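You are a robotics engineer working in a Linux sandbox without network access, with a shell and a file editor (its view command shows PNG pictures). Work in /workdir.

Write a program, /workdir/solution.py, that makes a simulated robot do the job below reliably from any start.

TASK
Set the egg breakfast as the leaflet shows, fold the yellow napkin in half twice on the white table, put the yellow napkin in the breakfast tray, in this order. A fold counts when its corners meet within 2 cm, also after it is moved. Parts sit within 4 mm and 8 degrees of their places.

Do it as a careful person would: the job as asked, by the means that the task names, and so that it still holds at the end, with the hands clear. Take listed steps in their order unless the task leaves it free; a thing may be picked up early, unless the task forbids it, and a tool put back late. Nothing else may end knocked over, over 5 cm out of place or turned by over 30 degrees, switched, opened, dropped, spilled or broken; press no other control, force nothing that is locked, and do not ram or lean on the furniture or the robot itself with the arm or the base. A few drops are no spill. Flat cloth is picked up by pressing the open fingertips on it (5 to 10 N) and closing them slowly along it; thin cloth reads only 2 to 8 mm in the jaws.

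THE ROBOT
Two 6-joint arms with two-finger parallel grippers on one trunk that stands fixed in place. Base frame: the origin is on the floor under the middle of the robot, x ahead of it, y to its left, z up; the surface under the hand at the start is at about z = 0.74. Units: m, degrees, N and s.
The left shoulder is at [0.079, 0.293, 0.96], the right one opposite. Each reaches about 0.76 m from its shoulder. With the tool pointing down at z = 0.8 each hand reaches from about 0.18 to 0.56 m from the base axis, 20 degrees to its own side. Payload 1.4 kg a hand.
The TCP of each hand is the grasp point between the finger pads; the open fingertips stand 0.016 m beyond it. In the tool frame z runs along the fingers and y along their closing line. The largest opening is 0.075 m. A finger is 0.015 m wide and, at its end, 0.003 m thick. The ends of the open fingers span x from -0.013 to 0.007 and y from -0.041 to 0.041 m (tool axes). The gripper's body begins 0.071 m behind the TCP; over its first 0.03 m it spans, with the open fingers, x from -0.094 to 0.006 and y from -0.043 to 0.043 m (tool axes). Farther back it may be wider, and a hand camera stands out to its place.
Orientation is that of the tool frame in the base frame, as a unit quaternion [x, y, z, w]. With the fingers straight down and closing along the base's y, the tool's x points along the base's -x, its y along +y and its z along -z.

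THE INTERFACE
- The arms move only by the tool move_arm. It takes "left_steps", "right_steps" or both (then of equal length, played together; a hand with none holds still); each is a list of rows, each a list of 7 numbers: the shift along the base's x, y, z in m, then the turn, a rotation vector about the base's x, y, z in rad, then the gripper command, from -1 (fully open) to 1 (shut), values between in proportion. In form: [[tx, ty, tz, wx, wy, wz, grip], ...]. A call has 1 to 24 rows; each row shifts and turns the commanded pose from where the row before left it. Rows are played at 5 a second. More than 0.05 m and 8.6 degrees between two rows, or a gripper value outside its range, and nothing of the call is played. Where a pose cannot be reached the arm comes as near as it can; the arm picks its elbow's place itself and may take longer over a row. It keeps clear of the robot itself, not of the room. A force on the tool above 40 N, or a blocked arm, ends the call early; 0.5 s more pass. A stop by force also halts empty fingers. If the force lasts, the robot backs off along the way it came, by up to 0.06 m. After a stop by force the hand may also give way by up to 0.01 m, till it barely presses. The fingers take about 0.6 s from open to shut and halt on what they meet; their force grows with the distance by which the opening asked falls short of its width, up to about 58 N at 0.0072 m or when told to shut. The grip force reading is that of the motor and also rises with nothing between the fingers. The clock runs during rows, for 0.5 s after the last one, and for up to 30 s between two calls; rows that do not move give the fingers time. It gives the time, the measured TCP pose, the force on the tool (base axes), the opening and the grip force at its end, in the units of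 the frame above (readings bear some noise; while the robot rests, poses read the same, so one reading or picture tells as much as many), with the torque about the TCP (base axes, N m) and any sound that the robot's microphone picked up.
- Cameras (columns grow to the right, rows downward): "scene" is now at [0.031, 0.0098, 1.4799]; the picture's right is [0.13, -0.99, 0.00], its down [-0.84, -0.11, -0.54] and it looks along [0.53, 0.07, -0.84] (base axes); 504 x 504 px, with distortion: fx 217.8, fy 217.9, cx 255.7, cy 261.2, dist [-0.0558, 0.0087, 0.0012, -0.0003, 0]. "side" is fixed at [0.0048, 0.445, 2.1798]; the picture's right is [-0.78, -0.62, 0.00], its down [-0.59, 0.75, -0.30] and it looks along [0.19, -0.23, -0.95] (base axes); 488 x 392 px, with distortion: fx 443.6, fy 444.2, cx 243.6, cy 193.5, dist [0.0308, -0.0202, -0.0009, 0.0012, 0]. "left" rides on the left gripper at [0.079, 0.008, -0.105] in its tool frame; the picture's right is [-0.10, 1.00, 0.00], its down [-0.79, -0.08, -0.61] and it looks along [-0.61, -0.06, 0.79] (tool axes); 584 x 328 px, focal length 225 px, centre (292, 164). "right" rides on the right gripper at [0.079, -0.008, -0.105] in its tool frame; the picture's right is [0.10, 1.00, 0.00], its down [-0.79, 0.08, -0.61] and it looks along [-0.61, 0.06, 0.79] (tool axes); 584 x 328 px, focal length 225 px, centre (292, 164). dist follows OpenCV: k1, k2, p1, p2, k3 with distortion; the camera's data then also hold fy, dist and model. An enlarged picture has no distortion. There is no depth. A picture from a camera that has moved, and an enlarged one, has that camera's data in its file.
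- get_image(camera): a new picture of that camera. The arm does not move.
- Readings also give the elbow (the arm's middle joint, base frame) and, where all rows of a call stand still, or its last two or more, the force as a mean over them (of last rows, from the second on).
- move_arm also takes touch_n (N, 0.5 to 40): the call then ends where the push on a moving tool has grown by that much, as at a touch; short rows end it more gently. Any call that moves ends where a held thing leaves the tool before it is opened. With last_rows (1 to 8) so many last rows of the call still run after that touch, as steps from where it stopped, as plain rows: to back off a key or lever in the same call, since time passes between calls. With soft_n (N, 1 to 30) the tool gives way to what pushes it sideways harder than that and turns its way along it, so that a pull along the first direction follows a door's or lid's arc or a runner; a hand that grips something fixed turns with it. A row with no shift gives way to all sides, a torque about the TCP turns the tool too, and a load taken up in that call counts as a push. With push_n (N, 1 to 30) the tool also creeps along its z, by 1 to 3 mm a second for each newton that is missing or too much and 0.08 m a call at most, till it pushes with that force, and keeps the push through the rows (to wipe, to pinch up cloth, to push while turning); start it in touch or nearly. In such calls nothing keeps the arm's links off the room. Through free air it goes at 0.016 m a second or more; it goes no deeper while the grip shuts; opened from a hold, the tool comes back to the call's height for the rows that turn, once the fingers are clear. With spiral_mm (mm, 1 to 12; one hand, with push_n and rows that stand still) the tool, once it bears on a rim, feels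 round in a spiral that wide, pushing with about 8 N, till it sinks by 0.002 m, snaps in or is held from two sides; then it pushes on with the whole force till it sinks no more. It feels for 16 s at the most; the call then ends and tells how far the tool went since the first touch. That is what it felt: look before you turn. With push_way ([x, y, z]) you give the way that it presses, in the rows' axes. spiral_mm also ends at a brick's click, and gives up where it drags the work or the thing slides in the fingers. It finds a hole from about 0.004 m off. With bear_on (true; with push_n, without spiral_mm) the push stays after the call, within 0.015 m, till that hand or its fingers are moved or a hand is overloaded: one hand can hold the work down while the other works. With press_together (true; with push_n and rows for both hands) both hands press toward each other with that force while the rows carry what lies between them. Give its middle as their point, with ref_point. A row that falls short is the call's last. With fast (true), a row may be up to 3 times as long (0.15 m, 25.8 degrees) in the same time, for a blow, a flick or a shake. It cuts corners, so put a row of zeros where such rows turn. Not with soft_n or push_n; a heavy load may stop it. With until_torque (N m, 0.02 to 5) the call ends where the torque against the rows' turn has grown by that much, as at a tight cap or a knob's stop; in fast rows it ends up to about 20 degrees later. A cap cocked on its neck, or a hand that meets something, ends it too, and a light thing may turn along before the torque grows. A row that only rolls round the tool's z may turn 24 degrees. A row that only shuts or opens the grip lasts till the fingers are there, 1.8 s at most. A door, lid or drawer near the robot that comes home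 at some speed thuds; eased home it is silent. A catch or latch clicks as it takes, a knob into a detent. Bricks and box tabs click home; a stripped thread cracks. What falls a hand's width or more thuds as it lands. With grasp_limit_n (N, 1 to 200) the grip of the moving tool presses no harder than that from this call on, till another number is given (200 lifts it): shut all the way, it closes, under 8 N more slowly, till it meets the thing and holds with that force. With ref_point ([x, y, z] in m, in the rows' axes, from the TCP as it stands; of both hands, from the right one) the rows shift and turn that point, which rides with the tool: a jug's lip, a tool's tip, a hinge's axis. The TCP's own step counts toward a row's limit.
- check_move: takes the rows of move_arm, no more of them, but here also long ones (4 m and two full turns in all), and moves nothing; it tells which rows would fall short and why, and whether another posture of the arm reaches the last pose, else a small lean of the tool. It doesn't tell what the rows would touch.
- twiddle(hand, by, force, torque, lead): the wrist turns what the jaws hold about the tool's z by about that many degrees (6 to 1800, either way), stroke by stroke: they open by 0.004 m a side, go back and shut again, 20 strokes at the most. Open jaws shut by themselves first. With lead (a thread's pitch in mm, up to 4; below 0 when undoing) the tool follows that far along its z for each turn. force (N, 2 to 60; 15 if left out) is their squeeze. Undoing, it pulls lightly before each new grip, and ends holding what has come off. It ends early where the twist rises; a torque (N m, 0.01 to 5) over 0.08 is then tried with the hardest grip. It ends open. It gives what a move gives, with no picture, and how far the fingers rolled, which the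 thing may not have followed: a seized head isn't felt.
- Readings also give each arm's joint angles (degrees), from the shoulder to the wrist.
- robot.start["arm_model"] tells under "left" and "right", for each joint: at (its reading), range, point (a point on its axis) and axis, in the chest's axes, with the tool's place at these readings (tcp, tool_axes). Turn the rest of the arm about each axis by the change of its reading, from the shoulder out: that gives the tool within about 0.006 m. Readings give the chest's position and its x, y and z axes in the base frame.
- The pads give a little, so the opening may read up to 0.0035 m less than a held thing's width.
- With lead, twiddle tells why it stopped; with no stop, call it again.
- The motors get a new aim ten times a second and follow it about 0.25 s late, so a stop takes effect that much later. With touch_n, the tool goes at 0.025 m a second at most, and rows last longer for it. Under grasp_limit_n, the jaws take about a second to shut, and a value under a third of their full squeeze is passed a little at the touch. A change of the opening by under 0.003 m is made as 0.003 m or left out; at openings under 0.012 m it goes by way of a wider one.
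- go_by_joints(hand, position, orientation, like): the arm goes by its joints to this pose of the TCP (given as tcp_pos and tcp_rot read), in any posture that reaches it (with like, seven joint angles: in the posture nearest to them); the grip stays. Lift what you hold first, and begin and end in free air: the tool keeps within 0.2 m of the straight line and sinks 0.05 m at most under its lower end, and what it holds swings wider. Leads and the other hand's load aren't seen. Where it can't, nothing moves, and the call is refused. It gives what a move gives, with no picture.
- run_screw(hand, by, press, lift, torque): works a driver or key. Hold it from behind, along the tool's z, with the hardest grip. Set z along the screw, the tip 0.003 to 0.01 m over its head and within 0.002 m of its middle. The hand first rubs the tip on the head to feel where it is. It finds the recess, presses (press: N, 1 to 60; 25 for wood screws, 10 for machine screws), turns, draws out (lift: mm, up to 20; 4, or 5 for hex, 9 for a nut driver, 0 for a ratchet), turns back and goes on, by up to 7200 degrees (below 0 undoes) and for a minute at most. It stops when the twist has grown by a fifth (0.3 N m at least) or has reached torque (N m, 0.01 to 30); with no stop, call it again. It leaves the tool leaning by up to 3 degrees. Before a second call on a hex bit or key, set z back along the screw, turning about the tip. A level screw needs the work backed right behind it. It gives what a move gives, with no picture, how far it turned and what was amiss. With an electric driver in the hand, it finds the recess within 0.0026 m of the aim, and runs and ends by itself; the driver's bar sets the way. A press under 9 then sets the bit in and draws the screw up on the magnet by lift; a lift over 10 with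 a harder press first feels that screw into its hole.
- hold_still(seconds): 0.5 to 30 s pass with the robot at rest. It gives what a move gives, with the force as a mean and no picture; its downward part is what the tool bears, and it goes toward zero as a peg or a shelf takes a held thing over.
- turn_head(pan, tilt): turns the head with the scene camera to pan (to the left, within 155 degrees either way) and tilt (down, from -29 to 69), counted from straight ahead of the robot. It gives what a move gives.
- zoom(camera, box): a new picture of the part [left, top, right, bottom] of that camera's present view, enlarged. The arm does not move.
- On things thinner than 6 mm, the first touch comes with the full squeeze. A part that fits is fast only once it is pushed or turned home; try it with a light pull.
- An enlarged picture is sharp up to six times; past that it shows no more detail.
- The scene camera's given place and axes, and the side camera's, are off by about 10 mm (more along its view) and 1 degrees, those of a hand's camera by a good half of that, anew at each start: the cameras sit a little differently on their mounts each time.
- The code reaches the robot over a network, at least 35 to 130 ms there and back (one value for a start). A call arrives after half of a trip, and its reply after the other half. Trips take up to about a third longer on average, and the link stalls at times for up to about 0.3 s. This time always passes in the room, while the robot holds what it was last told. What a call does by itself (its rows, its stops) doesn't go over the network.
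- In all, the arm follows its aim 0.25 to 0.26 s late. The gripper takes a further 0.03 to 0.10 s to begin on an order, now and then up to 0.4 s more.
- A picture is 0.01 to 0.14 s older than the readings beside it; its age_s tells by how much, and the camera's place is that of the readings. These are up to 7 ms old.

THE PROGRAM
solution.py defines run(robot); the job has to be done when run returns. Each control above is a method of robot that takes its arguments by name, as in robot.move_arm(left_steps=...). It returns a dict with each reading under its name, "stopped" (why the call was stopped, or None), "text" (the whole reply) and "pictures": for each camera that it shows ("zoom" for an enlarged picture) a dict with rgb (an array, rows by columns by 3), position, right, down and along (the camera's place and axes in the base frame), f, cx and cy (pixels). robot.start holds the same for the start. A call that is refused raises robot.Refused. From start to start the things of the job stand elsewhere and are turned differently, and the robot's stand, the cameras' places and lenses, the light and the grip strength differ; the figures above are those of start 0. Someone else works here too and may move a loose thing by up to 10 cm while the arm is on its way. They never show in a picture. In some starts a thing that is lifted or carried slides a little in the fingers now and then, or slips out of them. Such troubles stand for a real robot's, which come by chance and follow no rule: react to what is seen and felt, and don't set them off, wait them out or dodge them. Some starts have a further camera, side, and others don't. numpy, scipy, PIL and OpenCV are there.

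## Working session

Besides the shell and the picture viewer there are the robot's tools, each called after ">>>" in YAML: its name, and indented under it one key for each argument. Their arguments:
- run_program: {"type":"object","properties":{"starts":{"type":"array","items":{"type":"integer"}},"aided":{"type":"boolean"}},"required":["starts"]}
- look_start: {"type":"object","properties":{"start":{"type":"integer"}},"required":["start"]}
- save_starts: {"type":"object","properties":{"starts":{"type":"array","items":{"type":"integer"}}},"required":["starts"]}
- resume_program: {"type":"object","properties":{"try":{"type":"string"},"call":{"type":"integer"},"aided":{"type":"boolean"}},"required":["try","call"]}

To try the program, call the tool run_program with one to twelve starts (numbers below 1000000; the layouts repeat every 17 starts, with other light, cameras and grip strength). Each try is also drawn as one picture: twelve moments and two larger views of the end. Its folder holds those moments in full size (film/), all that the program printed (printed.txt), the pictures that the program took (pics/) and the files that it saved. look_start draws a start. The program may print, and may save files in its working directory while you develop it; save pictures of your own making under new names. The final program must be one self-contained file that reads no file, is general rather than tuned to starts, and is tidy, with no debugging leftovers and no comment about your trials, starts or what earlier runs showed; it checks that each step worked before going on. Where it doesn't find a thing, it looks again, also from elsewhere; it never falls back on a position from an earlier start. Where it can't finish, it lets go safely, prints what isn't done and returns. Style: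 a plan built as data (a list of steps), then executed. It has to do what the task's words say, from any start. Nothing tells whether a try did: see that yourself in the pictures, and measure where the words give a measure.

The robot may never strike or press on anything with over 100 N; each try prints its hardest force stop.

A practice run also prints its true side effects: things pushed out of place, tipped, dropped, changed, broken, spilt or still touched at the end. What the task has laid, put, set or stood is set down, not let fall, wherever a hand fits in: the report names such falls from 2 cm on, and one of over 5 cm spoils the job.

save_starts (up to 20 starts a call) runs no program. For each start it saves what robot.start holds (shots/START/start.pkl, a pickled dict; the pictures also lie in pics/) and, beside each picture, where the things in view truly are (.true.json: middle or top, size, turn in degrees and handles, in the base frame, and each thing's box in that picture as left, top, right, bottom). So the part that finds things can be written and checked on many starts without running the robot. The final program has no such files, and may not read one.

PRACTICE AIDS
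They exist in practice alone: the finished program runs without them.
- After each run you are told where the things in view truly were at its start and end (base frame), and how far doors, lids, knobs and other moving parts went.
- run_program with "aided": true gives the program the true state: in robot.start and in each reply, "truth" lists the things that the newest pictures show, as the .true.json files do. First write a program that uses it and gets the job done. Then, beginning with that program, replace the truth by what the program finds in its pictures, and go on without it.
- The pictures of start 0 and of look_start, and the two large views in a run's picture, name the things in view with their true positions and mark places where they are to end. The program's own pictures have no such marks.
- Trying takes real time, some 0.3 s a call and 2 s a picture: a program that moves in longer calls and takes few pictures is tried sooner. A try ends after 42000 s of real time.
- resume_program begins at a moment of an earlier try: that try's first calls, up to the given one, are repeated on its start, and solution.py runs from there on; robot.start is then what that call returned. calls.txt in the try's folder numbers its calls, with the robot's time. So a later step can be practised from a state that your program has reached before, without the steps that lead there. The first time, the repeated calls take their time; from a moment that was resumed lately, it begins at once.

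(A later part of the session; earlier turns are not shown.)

>>> run_program:
  starts: [102,103,104,105,107,108,110,111,112,115,116,118]
  aided: true

```text
start 102: the program ran to its end; ended at 333 s after 184 calls; force stops 0; side effects: none; picture: runs/027_start102/film.png
truly, at the start (base frame, m): breakfast tray middle [0.46, -0.02, 0.751], turned -96.0 degrees; egg cup middle [0.412, -0.222, 0.765], turned -91.0 degrees; brown boiled egg middle [0.511, -0.377, 0.768], turned -163.0 degrees; egg cup middle [0.43, -0.411, 0.761], turned 118.0 degrees; white boiled egg middle [0.487, -0.224, 0.776], turned -91.0 degrees; salt shaker middle [0.562, -0.225, 0.772], turned -91.0 degrees; pepper shaker middle [0.561, -0.293, 0.772], turned -91.0 degrees; wooden egg spoon middle [0.331, -0.256, 0.756], turned -91.0 degrees; yellow napkin middle [0.44, 0.291, 0.742], its own corners [[0.619, 0.115, 0.74], [0.62, 0.469, 0.74], [0.26, 0.465, 0.74], [0.259, 0.116, 0.74]], 100% lying open; white table top [0.596, -0.19, 0.74], turned 90.0 degrees; breakfast tray top [0.403, -0.014, 0.746], turned -96.0 degrees; egg cup tray middle [0.436, -0.257, 0.748], turned -91.0 degrees
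truly, at the end (base frame, m): breakfast tray middle [0.448, -0.025, 0.751], turned -97.0 degrees; egg cup middle [0.571, -0.125, 0.767], turned -78.0 degrees; brown boiled egg middle [0.591, 0.042, 0.801], turned -115.0 degrees; egg cup middle [0.591, 0.041, 0.767], turned 165.0 degrees; white boiled egg middle [0.571, -0.125, 0.801], turned -72.0 degrees; salt shaker middle [0.584, -0.015, 0.774], turned -60.0 degrees; pepper shaker middle [0.577, -0.069, 0.774], turned -60.0 degrees; wooden egg spoon middle [0.527, -0.035, 0.759], turned -97.0 degrees; yellow napkin middle [0.439, 0.29, 0.741], its own corners [[0.617, 0.11, 0.74], [0.62, 0.468, 0.74], [0.26, 0.467, 0.74], [0.257, 0.115, 0.74]], 100% lying open; white table top [0.596, -0.19, 0.74], turned 90.0 degrees; breakfast tray top [0.391, -0.018, 0.746], turned -97.0 degrees

start 103: the program ran to its end; ended at 318 s after 181 calls; force stops 0; side effects: none; picture: runs/027_start103/film.png
truly, at the start (base frame, m): breakfast tray middle [0.444, -0.028, 0.751], turned -95.0 degrees; egg cup middle [0.431, -0.229, 0.765], turned -87.0 degrees; brown boiled egg middle [0.509, -0.293, 0.776], turned -87.0 degrees; egg cup middle [0.434, -0.297, 0.765], turned -87.0 degrees; white boiled egg middle [0.424, -0.413, 0.768], turned 34.0 degrees; salt shaker middle [0.58, -0.22, 0.772], turned -87.0 degrees; pepper shaker middle [0.584, -0.288, 0.772], turned -87.0 degrees; wooden egg spoon middle [0.353, -0.268, 0.756], turned -87.0 degrees; yellow napkin middle [0.444, 0.319, 0.742], its own corners [[0.623, 0.143, 0.74], [0.624, 0.496, 0.74], [0.264, 0.493, 0.74], [0.263, 0.144, 0.74]], 100% lying open; white table top [0.596, -0.19, 0.74], turned 90.0 degrees; breakfast tray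 top [0.387, -0.024, 0.746], turned -95.0 degrees; egg cup tray middle [0.457, -0.261, 0.748], turned -87.0 degrees
truly, at the end (base frame, m): breakfast tray middle [0.44, -0.03, 0.751], turned -95.0 degrees; egg cup middle [0.566, -0.126, 0.767], turned -70.0 degrees; brown boiled egg middle [0.581, 0.04, 0.8], turned -52.0 degrees; egg cup middle [0.581, 0.04, 0.767], turned -52.0 degrees; white boiled egg middle [0.565, -0.126, 0.801], turned 80.0 degrees; salt shaker middle [0.575, -0.016, 0.774], turned -66.0 degrees; pepper shaker middle [0.57, -0.07, 0.774], turned -38.0 degrees; wooden egg spoon middle [0.518, -0.038, 0.759], turned -95.0 degrees; yellow napkin middle [0.444, 0.319, 0.742], its own corners [[0.623, 0.143, 0.74], [0.624, 0.496, 0.74], [0.264, 0.493, 0.74], [0.263, 0.144, 0.74]], 100% lying open; white table top [0.596, -0.19, 0.74], turned 90.0 degrees; breakfast tray top [0.382, -0.025, 0.746], turned -95.0 degrees

start 104: the program ran to its end; ended at 316 s after 198 calls; force stops 0; side effects: none; picture: runs/027_start104/film.png
truly, at the start (base frame, m): breakfast tray middle [0.522, -0.155, 0.751], turned -84.0 degrees; egg cup middle [0.528, -0.554, 0.761], turned 168.0 degrees; brown boiled egg middle [0.538, -0.445, 0.776], turned -94.0 degrees; egg cup middle [0.465, -0.41, 0.765], turned 130.0 degrees; white boiled egg middle [0.542, -0.377, 0.776], turned -94.0 degrees; salt shaker middle [0.617, -0.382, 0.772], turned -94.0 degrees; pepper shaker middle [0.613, -0.45, 0.772], turned -94.0 degrees; wooden egg spoon middle [0.385, -0.401, 0.756], turned -94.0 degrees; yellow napkin middle [0.515, 0.129, 0.742], its own corners [[0.693, -0.049, 0.74], [0.696, 0.305, 0.74], [0.336, 0.304, 0.74], [0.333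, -0.045, 0.74]], 100% lying open; white table top [0.646, -0.34, 0.74], turned 90.0 degrees; breakfast tray top [0.465, -0.162, 0.746], turned -84.0 degrees; egg cup tray middle [0.49, -0.407, 0.748], turned -94.0 degrees
truly, at the end (base frame, m): breakfast tray middle [0.507, -0.158, 0.751], turned -85.0 degrees; egg cup middle [0.633, -0.064, 0.767], turned -146.0 degrees; brown boiled egg middle [0.633, -0.064, 0.801], turned -58.0 degrees; egg cup middle [0.648, -0.23, 0.767], turned 160.0 degrees; white boiled egg middle [0.648, -0.23, 0.801], turned -78.0 degrees; salt shaker middle [0.638, -0.12, 0.774], turned -40.0 degrees; pepper shaker middle [0.642, -0.174, 0.774], turned -85.0 degrees; wooden egg spoon middle [0.585, -0.151, 0.76], turned -85.0 degrees; yellow napkin middle [0.514, 0.129, 0.741], its own corners [[0.688, -0.054, 0.74], [0.696, 0.305, 0.74], [0.336, 0.307, 0.74], [0.329, -0.043, 0.74]], 100% lying open; white table top [0.646, -0.34, 0.74], turned 90.0 degrees; breakfast tray top [0.45, -0.164, 0.746], turned -85.0 degrees

start 105: the program ran to its end; ended at 321 s after 179 calls; force stops 0; side effects: none; picture: runs/027_start105/film.png
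truly, at the start (base frame, m): breakfast tray middle [0.502, -0.083, 0.751], turned -82.0 degrees; egg cup middle [0.483, -0.276, 0.765], turned -90.0 degrees; brown boiled egg middle [0.47, -0.344, 0.772], turned -161.0 degrees; egg cup middle [0.489, -0.45, 0.761], turned -88.0 degrees; white boiled egg middle [0.558, -0.276, 0.776], turned -90.0 degrees; salt shaker middle [0.633, -0.276, 0.772], turned -90.0 degrees; pepper shaker middle [0.633, -0.344, 0.772], turned -90.0 degrees; wooden egg spoon middle [0.403, -0.311, 0.756], turned -90.0 degrees; yellow napkin middle [0.484, 0.279, 0.742], its own corners [[0.669, 0.109, 0.74], [0.657, 0.463, 0.74], [0.298, 0.447, 0.74], [0.309, 0.098, 0.74]], 100% lying open; white table top [0.646, -0.24, 0.74], turned 90.0 degrees; breakfast tray top [0.445, -0.091, 0.746], turned -82.0 degrees; egg cup tray middle [0.508, -0.31, 0.748], turned -90.0 degrees
truly, at the end (base frame, m): breakfast tray middle [0.498, -0.084, 0.751], turned -82.0 degrees; egg cup middle [0.62, 0.016, 0.767], turned -61.0 degrees; brown boiled egg middle [0.62, 0.016, 0.8], turned -125.0 degrees; egg cup middle [0.643, -0.149, 0.767], turned -59.0 degrees; white boiled egg middle [0.643, -0.149, 0.8], turned -81.0 degrees; salt shaker middle [0.627, -0.04, 0.774], turned -42.0 degrees; pepper shaker middle [0.634, -0.093, 0.774], turned -35.0 degrees; wooden egg spoon middle [0.576, -0.075, 0.759], turned -82.0 degrees; yellow napkin middle [0.484, 0.279, 0.742], its own corners [[0.669, 0.109, 0.74], [0.657, 0.463, 0.74], [0.298, 0.447, 0.74], [0.309, 0.098, 0.74]], 100% lying open; white table top [0.646, -0.24, 0.74], turned 90.0 degrees; breakfast tray top [0.441, -0.092, 0.746], turned -82.0 degrees

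start 107: the program ran to its end; ended at 518 s after 310 calls; force stops 0; side effects: none; picture: runs/027_start107/film.png
truly, at the start (base frame, m): breakfast tray middle [0.479, -0.115, 0.751], turned -90.0 degrees; egg cup middle [0.425, -0.315, 0.765], turned -91.0 degrees; brown boiled egg middle [0.51, -0.504, 0.768], turned 26.0 degrees; egg cup middle [0.423, -0.383, 0.765], turned -91.0 degrees; white boiled egg middle [0.5, -0.317, 0.776], turned -91.0 degrees; salt shaker middle [0.575, -0.319, 0.772], turned -91.0 degrees; pepper shaker middle [0.573, -0.387, 0.772], turned -91.0 degrees; wooden egg spoon middle [0.344, -0.348, 0.756], turned -91.0 degrees; yellow napkin middle [0.443, 0.202, 0.742], its own corners [[0.612, 0.016, 0.74], [0.632, 0.369, 0.74], [0.273, 0.386, 0.74], [0.252, 0.038, 0.74]], 100% lying open; white table top [0.596, -0.29, 0.74], turned 90.0 degrees; breakfast tray top [0.421, -0.115, 0.746], turned -90.0 degrees; egg cup tray middle [0.449, -0.35, 0.748], turned -91.0 degrees
truly, at the end (base frame, m): breakfast tray middle [0.479, -0.115, 0.751], turned -90.0 degrees; egg cup middle [0.614, -0.199, 0.767], turned -84.0 degrees; brown boiled egg middle [0.612, -0.031, 0.801], turned 137.0 degrees; egg cup middle [0.613, -0.031, 0.767], turned -55.0 degrees; white boiled egg middle [0.613, -0.199, 0.8], turned -84.0 degrees; salt shaker middle [0.613, -0.087, 0.774], turned -47.0 degrees; pepper shaker middle [0.614, -0.142, 0.774], turned -32.0 degrees; wooden egg spoon middle [0.362, -0.352, 0.753], turned -93.0 degrees; yellow napkin middle [0.443, 0.202, 0.742], its own corners [[0.612, 0.016, 0.74], [0.632, 0.369, 0.74], [0.273, 0.386, 0.74], [0.252, 0.038, 0.74]], 100% lying open; white table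 top [0.596, -0.29, 0.74], turned 90.0 degrees; breakfast tray top [0.421, -0.115, 0.746], turned -90.0 degrees; egg cup tray middle [0.447, -0.354, 0.748], turned -92.0 degrees

start 108: the program ran to its end; ended at 581 s after 341 calls; force stops 0; side effects: none; picture: runs/027_start108/film.png
truly, at the start (base frame, m): breakfast tray middle [0.467, -0.162, 0.751], turned -89.0 degrees; egg cup middle [0.482, -0.537, 0.761], turned -26.0 degrees; brown boiled egg middle [0.508, -0.444, 0.776], turned -90.0 degrees; egg cup middle [0.407, -0.39, 0.765], turned 98.0 degrees; white boiled egg middle [0.407, -0.529, 0.768], turned 108.0 degrees; salt shaker middle [0.583, -0.376, 0.772], turned -90.0 degrees; pepper shaker middle [0.583, -0.444, 0.772], turned -90.0 degrees; wooden egg spoon middle [0.353, -0.41, 0.756], turned -90.0 degrees; yellow napkin middle [0.442, 0.173, 0.742], its own corners [[0.633, 0.011, 0.74], [0.608, 0.363, 0.74], [0.25, 0.334, 0.74], [0.274, -0.014, 0.74]], 100% lying open; white table top [0.596, -0.34, 0.74], turned 90.0 degrees; breakfast tray top [0.409, -0.162, 0.746], turned -89.0 degrees; egg cup tray middle [0.458, -0.41, 0.748], turned -90.0 degrees
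truly, at the end (base frame, m): breakfast tray middle [0.458, -0.163, 0.751], turned -90.0 degrees; egg cup middle [0.593, -0.247, 0.767], turned -133.0 degrees; brown boiled egg middle [0.591, -0.079, 0.801], turned -51.0 degrees; egg cup middle [0.591, -0.079, 0.767], turned 124.0 degrees; white boiled egg middle [0.592, -0.247, 0.801], turned 143.0 degrees; salt shaker middle [0.592, -0.136, 0.774], turned -31.0 degrees; pepper shaker middle [0.591, -0.19, 0.774], turned -158.0 degrees; wooden egg spoon middle [0.538, -0.163, 0.759], turned -90.0 degrees; yellow napkin middle [0.442, 0.173, 0.742], its own corners [[0.633, 0.011, 0.74], [0.608, 0.363, 0.74], [0.25, 0.334, 0.74], [0.274, -0.014, 0.74]], 100% lying open; white table top [0.596, -0.34, 0.74], turned 90.0 degrees; breakfast tray top [0.401, -0.164, 0.746], turned -90.0 degrees; egg cup tray middle [0.458, -0.41, 0.748], turned -90.0 degrees

start 110: the program ran to its end; ended at 580 s after 304 calls; force stops 0; side effects: none; picture: runs/027_start110/film.png
truly, at the start (base frame, m): breakfast tray middle [0.491, -0.028, 0.751], turned -94.0 degrees; egg cup middle [0.415, -0.246, 0.765], turned -81.0 degrees; brown boiled egg middle [0.512, -0.378, 0.763], turned 29.0 degrees; egg cup middle [0.426, -0.313, 0.765], turned -81.0 degrees; white boiled egg middle [0.49, -0.235, 0.776], turned -81.0 degrees; salt shaker middle [0.564, -0.223, 0.772], turned -81.0 degrees; pepper shaker middle [0.574, -0.291, 0.772], turned -81.0 degrees; wooden egg spoon middle [0.342, -0.292, 0.756], turned -81.0 degrees; yellow napkin middle [0.48, 0.325, 0.742], its own corners [[0.667, 0.157, 0.74], [0.652, 0.51, 0.74], [0.292, 0.491, 0.74], [0.307, 0.142, 0.74]], 100% lying open; white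 table top [0.596, -0.19, 0.74], turned 90.0 degrees; breakfast tray top [0.434, -0.025, 0.746], turned -94.0 degrees; egg cup tray middle [0.445, -0.276, 0.748], turned -81.0 degrees
truly, at the end (base frame, m): breakfast tray middle [0.48, -0.032, 0.751], turned -94.0 degrees; egg cup middle [0.62, 0.041, 0.767], turned -43.0 degrees; brown boiled egg middle [0.619, 0.041, 0.801], turned 171.0 degrees; egg cup middle [0.586, -0.107, 0.767], turned 19.0 degrees; white boiled egg middle [0.628, -0.128, 0.781], turned -76.0 degrees; salt shaker middle [0.615, -0.016, 0.774], turned -50.0 degrees; pepper shaker middle [0.592, -0.044, 0.766], turned 85.0 degrees; wooden egg spoon middle [0.558, -0.041, 0.759], turned -94.0 degrees; yellow napkin middle [0.48, 0.325, 0.742], its own corners [[0.667, 0.157, 0.74], [0.652, 0.51, 0.74], [0.292, 0.491, 0.74], [0.307, 0.142, 0.74]], 100% lying open; white table top [0.596, -0.19, 0.74], turned 90.0 degrees; breakfast tray top [0.423, -0.028, 0.746], turned -94.0 degrees

start 111: the program ran to its end; ended at 288 s after 172 calls; force stops 0; side effects: none; picture: runs/027_start111/film.png
truly, at the start (base frame, m): breakfast tray middle [0.526, -0.123, 0.751], turned -92.0 degrees; egg cup middle [0.513, -0.317, 0.765], turned -172.0 degrees; brown boiled egg middle [0.451, -0.481, 0.768], turned -64.0 degrees; egg cup middle [0.496, -0.393, 0.765], turned -89.0 degrees; white boiled egg middle [0.549, -0.484, 0.768], turned -4.0 degrees; salt shaker middle [0.645, -0.323, 0.772], turned -89.0 degrees; pepper shaker middle [0.646, -0.391, 0.772], turned -89.0 degrees; wooden egg spoon middle [0.416, -0.36, 0.756], turned -89.0 degrees; yellow napkin middle [0.529, 0.217, 0.742], its own corners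 [[0.695, 0.029, 0.74], [0.72, 0.382, 0.74], [0.361, 0.403, 0.74], [0.336, 0.055, 0.74]], 100% lying open; white table top [0.646, -0.29, 0.74], turned 90.0 degrees; breakfast tray top [0.469, -0.121, 0.746], turned -92.0 degrees; egg cup tray middle [0.521, -0.359, 0.748], turned -89.0 degrees
truly, at the end (base frame, m): breakfast tray middle [0.521, -0.124, 0.751], turned -92.0 degrees; egg cup middle [0.651, -0.214, 0.767], turned -160.0 degrees; brown boiled egg middle [0.659, -0.047, 0.801], turned -17.0 degrees; egg cup middle [0.659, -0.047, 0.767], turned -48.0 degrees; white boiled egg middle [0.652, -0.214, 0.801], turned 26.0 degrees; salt shaker middle [0.656, -0.103, 0.774], turned -47.0 degrees; pepper shaker middle [0.654, -0.157, 0.774], turned -33.0 degrees; wooden egg spoon middle [0.601, -0.128, 0.759], turned -92.0 degrees; yellow napkin middle [0.529, 0.217, 0.742], its own corners [[0.695, 0.029, 0.74], [0.72, 0.382, 0.74], [0.361, 0.403, 0.74], [0.336, 0.055, 0.74]], 100% lying open; white table top [0.646, -0.29, 0.74], turned 90.0 degrees; breakfast tray top [0.464, -0.122, 0.746], turned -92.0 degrees

start 112: the program ran to its end; ended at 524 s after 275 calls; force stops 0; side effects: none; picture: runs/027_start112/film.png
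truly, at the start (base frame, m): breakfast tray middle [0.525, -0.217, 0.751], turned -93.0 degrees; egg cup middle [0.482, -0.416, 0.765], turned -89.0 degrees; brown boiled egg middle [0.56, -0.587, 0.768], turned 35.0 degrees; egg cup middle [0.452, -0.602, 0.761], turned 121.0 degrees; white boiled egg middle [0.512, -0.475, 0.772], turned -4.0 degrees; salt shaker middle [0.632, -0.412, 0.772], turned -89.0 degrees; pepper shaker middle [0.634, -0.48, 0.772], turned -89.0 degrees; wooden egg spoon middle [0.403, -0.453, 0.756], turned -89.0 degrees; yellow napkin middle [0.523, 0.123, 0.742], its own corners [[0.702, -0.053, 0.74], [0.703, 0.3, 0.74], [0.343, 0.298, 0.74], [0.341, -0.052, 0.74]], 100% lying open; white table top [0.646, -0.39, 0.74], turned 90.0 degrees; breakfast tray top [0.467, -0.214, 0.746], turned -93.0 degrees; egg cup tray middle [0.508, -0.45, 0.748], turned -89.0 degrees
truly, at the end (base frame, m): breakfast tray middle [0.55, -0.207, 0.751], turned -88.0 degrees; egg cup middle [0.681, -0.117, 0.767], turned -58.0 degrees; brown boiled egg middle [0.56, -0.587, 0.768], turned 35.0 degrees; egg cup middle [0.687, -0.286, 0.767], turned 163.0 degrees; white boiled egg middle [0.512, -0.474, 0.772], turned -4.0 degrees; salt shaker middle [0.701, -0.216, 0.769], turned 2.0 degrees; pepper shaker middle [0.624, -0.474, 0.772], turned -82.0 degrees; wooden egg spoon middle [0.403, -0.453, 0.756], turned -89.0 degrees; yellow napkin middle [0.523, 0.123, 0.742], its own corners [[0.702, -0.053, 0.74], [0.703, 0.3, 0.74], [0.343, 0.298, 0.74], [0.341, -0.052, 0.74]], 100% lying open; white table top [0.646, -0.39, 0.74], turned 90.0 degrees; breakfast tray top [0.492, -0.209, 0.746], turned -88.0 degrees; egg cup tray middle [0.508, -0.45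, 0.748], turned -89.0 degrees; leaflet middle [0.853, -0.271, 0.873], turned -85.0 degrees

start 115: the program ran to its end; ended at 309 s after 173 calls; force stops 0; side effects: none; picture: runs/027_start115/film.png
truly, at the start (base frame, m): breakfast tray middle [0.41, -0.108, 0.751], turned 92.0 degrees; egg cup middle [0.356, -0.319, 0.765], turned -115.0 degrees; brown boiled egg middle [0.384, -0.514, 0.768], turned 157.0 degrees; egg cup middle [0.456, -0.465, 0.761], turned 6.0 degrees; white boiled egg middle [0.454, -0.322, 0.776], turned -92.0 degrees; salt shaker middle [0.529, -0.324, 0.772], turned -92.0 degrees; pepper shaker middle [0.527, -0.392, 0.772], turned -92.0 degrees; wooden egg spoon middle [0.298, -0.351, 0.756], turned -92.0 degrees; yellow napkin middle [0.421, 0.199, 0.742], its own corners [[0.6, 0.023, 0.74], [0.601, 0.376, 0.74], [0.24, 0.373, 0.74], [0.24, 0.024, 0.74]], 100% lying open; white table top [0.546, -0.29, 0.74], turned 90.0 degrees; breakfast tray top [0.467, -0.106, 0.746], turned 92.0 degrees; egg cup tray middle [0.403, -0.354, 0.748], turned -92.0 degrees
truly, at the end (base frame, m): breakfast tray middle [0.408, -0.11, 0.751], turned 92.0 degrees; egg cup middle [0.271, -0.032, 0.767], turned -46.0 degrees; brown boiled egg middle [0.278, -0.199, 0.8], turned -137.0 degrees; egg cup middle [0.278, -0.199, 0.767], turned 111.0 degrees; white boiled egg middle [0.271, -0.032, 0.8], turned -25.0 degrees; salt shaker middle [0.275, -0.143, 0.774], turned -31.0 degrees; pepper shaker middle [0.273, -0.089, 0.774], turned -22.0 degrees; wooden egg spoon middle [0.329, -0.114, 0.759], turned 91.0 degrees; yellow napkin middle [0.421, 0.199, 0.742], its own corners [[0.6, 0.023, 0.74], [0.601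, 0.376, 0.74], [0.24, 0.373, 0.74], [0.24, 0.024, 0.74]], 100% lying open; white table top [0.546, -0.29, 0.74], turned 90.0 degrees; breakfast tray top [0.466, -0.107, 0.746], turned 92.0 degrees; egg cup tray middle [0.403, -0.354, 0.748], turned -92.0 degrees

start 116: the program ran to its end; ended at 584 s after 392 calls; force stops 0; side effects: none; picture: runs/027_start116/film.png
truly, at the start (base frame, m): breakfast tray middle [0.477, -0.071, 0.751], turned 92.0 degrees; egg cup middle [0.405, -0.352, 0.765], turned 90.0 degrees; brown boiled egg middle [0.398, -0.307, 0.765], turned 53.0 degrees; egg cup middle [0.5, -0.441, 0.761], turned 12.0 degrees; white boiled egg middle [0.428, -0.456, 0.768], turned -26.0 degrees; salt shaker middle [0.583, -0.276, 0.772], turned -90.0 degrees; pepper shaker middle [0.583, -0.344, 0.772], turned -90.0 degrees; wooden egg spoon middle [0.353, -0.311, 0.756], turned -90.0 degrees; yellow napkin middle [0.471, 0.249, 0.742], its own corners [[0.65, 0.073, 0.74], [0.651, 0.426, 0.74], [0.29, 0.423, 0.74], [0.29, 0.074, 0.74]], 100% lying open; white table top [0.596, -0.24, 0.74], turned 90.0 degrees; breakfast tray top [0.535, -0.069, 0.746], turned 92.0 degrees; egg cup tray middle [0.458, -0.31, 0.748], turned -90.0 degrees
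truly, at the end (base frame, m): breakfast tray middle [0.476, -0.072, 0.751], turned 92.0 degrees; egg cup middle [0.339, 0.007, 0.767], turned -173.0 degrees; brown boiled egg middle [0.409, -0.289, 0.765], turned -125.0 degrees; egg cup middle [0.346, -0.16, 0.767], turned 59.0 degrees; white boiled egg middle [0.428, -0.456, 0.768], turned -26.0 degrees; salt shaker middle [0.343, -0.104, 0.774], turned -47.0 degrees; pepper shaker middle [0.341, -0.05, 0.774], turned -37.0 degrees; wooden egg spoon middle [0.34, -0.3, 0.756], turned -89.0 degrees; yellow napkin middle [0.471, 0.249, 0.742], its own corners [[0.65, 0.073, 0.74], [0.651, 0.426, 0.74], [0.29, 0.423, 0.74], [0.29, 0.074, 0.74]], 100% lying open; white table top [0.596, -0.24, 0.74], turned 90.0 degrees; breakfast tray top [0.534, -0.07, 0.746], turned 92.0 degrees; egg cup tray middle [0.458, -0.312, 0.748], turned -90.0 degrees

start 118: the program ran to its end; ended at 380 s after 247 calls; force stops 0; side effects: none; picture: runs/027_start118/film.png
truly, at the start (base frame, m): breakfast tray middle [0.495, -0.242, 0.751], turned -92.0 degrees; egg cup middle [0.439, -0.506, 0.765], turned 89.0 degrees; brown boiled egg middle [0.508, -0.494, 0.776], turned -90.0 degrees; egg cup middle [0.479, -0.614, 0.761], turned 131.0 degrees; white boiled egg middle [0.508, -0.426, 0.776], turned -90.0 degrees; salt shaker middle [0.583, -0.426, 0.772], turned -90.0 degrees; pepper shaker middle [0.583, -0.494, 0.772], turned -90.0 degrees; wooden egg spoon middle [0.353, -0.46, 0.756], turned -90.0 degrees; yellow napkin middle [0.473, 0.113, 0.742], its own corners [[0.623, -0.089, 0.74], [0.678, 0.26, 0.74], [0.321, 0.312, 0.74], [0.267, -0.033, 0.74]], 100% lying open; white table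 top [0.596, -0.39, 0.74], turned 90.0 degrees; breakfast tray top [0.437, -0.24, 0.746], turned -92.0 degrees; egg cup tray middle [0.458, -0.46, 0.748], turned -90.0 degrees
truly, at the end (base frame, m): breakfast tray middle [0.491, -0.242, 0.751], turned -92.0 degrees; egg cup middle [0.622, -0.332, 0.767], turned 118.0 degrees; brown boiled egg middle [0.627, -0.164, 0.801], turned -56.0 degrees; egg cup middle [0.627, -0.164, 0.767], turned -175.0 degrees; white boiled egg middle [0.621, -0.332, 0.801], turned -69.0 degrees; salt shaker middle [0.626, -0.22, 0.774], turned -45.0 degrees; pepper shaker middle [0.623, -0.274, 0.774], turned -20.0 degrees; wooden egg spoon middle [0.569, -0.246, 0.759], turned -92.0 degrees; yellow napkin middle [0.473, 0.113, 0.742], its own corners [[0.623, -0.089, 0.74], [0.678, 0.26, 0.74], [0.321, 0.312, 0.74], [0.267, -0.033, 0.74]], 100% lying open; white table top [0.596, -0.39, 0.74], turned 90.0 degrees; breakfast tray top [0.434, -0.24, 0.746], turned -92.0 degrees; egg cup tray middle [0.458, -0.46, 0.748], turned -90.0 degrees
```

```bash
cd /workdir && ls runs | tail -15 && wc -l src/p*.py
```

```text
026_start95
026_start98
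026_start99
027_start102
027_start103
027_start104
027_start105
027_start107
027_start108
027_start110
027_start111
027_start112
027_start115
027_start116
027_start118
  142 src/p1_math.py
  263 src/p2_vision.py
  301 src/p3_shapes.py
  275 src/p4_robot.py
  109 src/p5_belief.py
   71 src/p6_find.py
  126 src/p7_cell.py
  496 src/p8_parts.py
 1783 total
```

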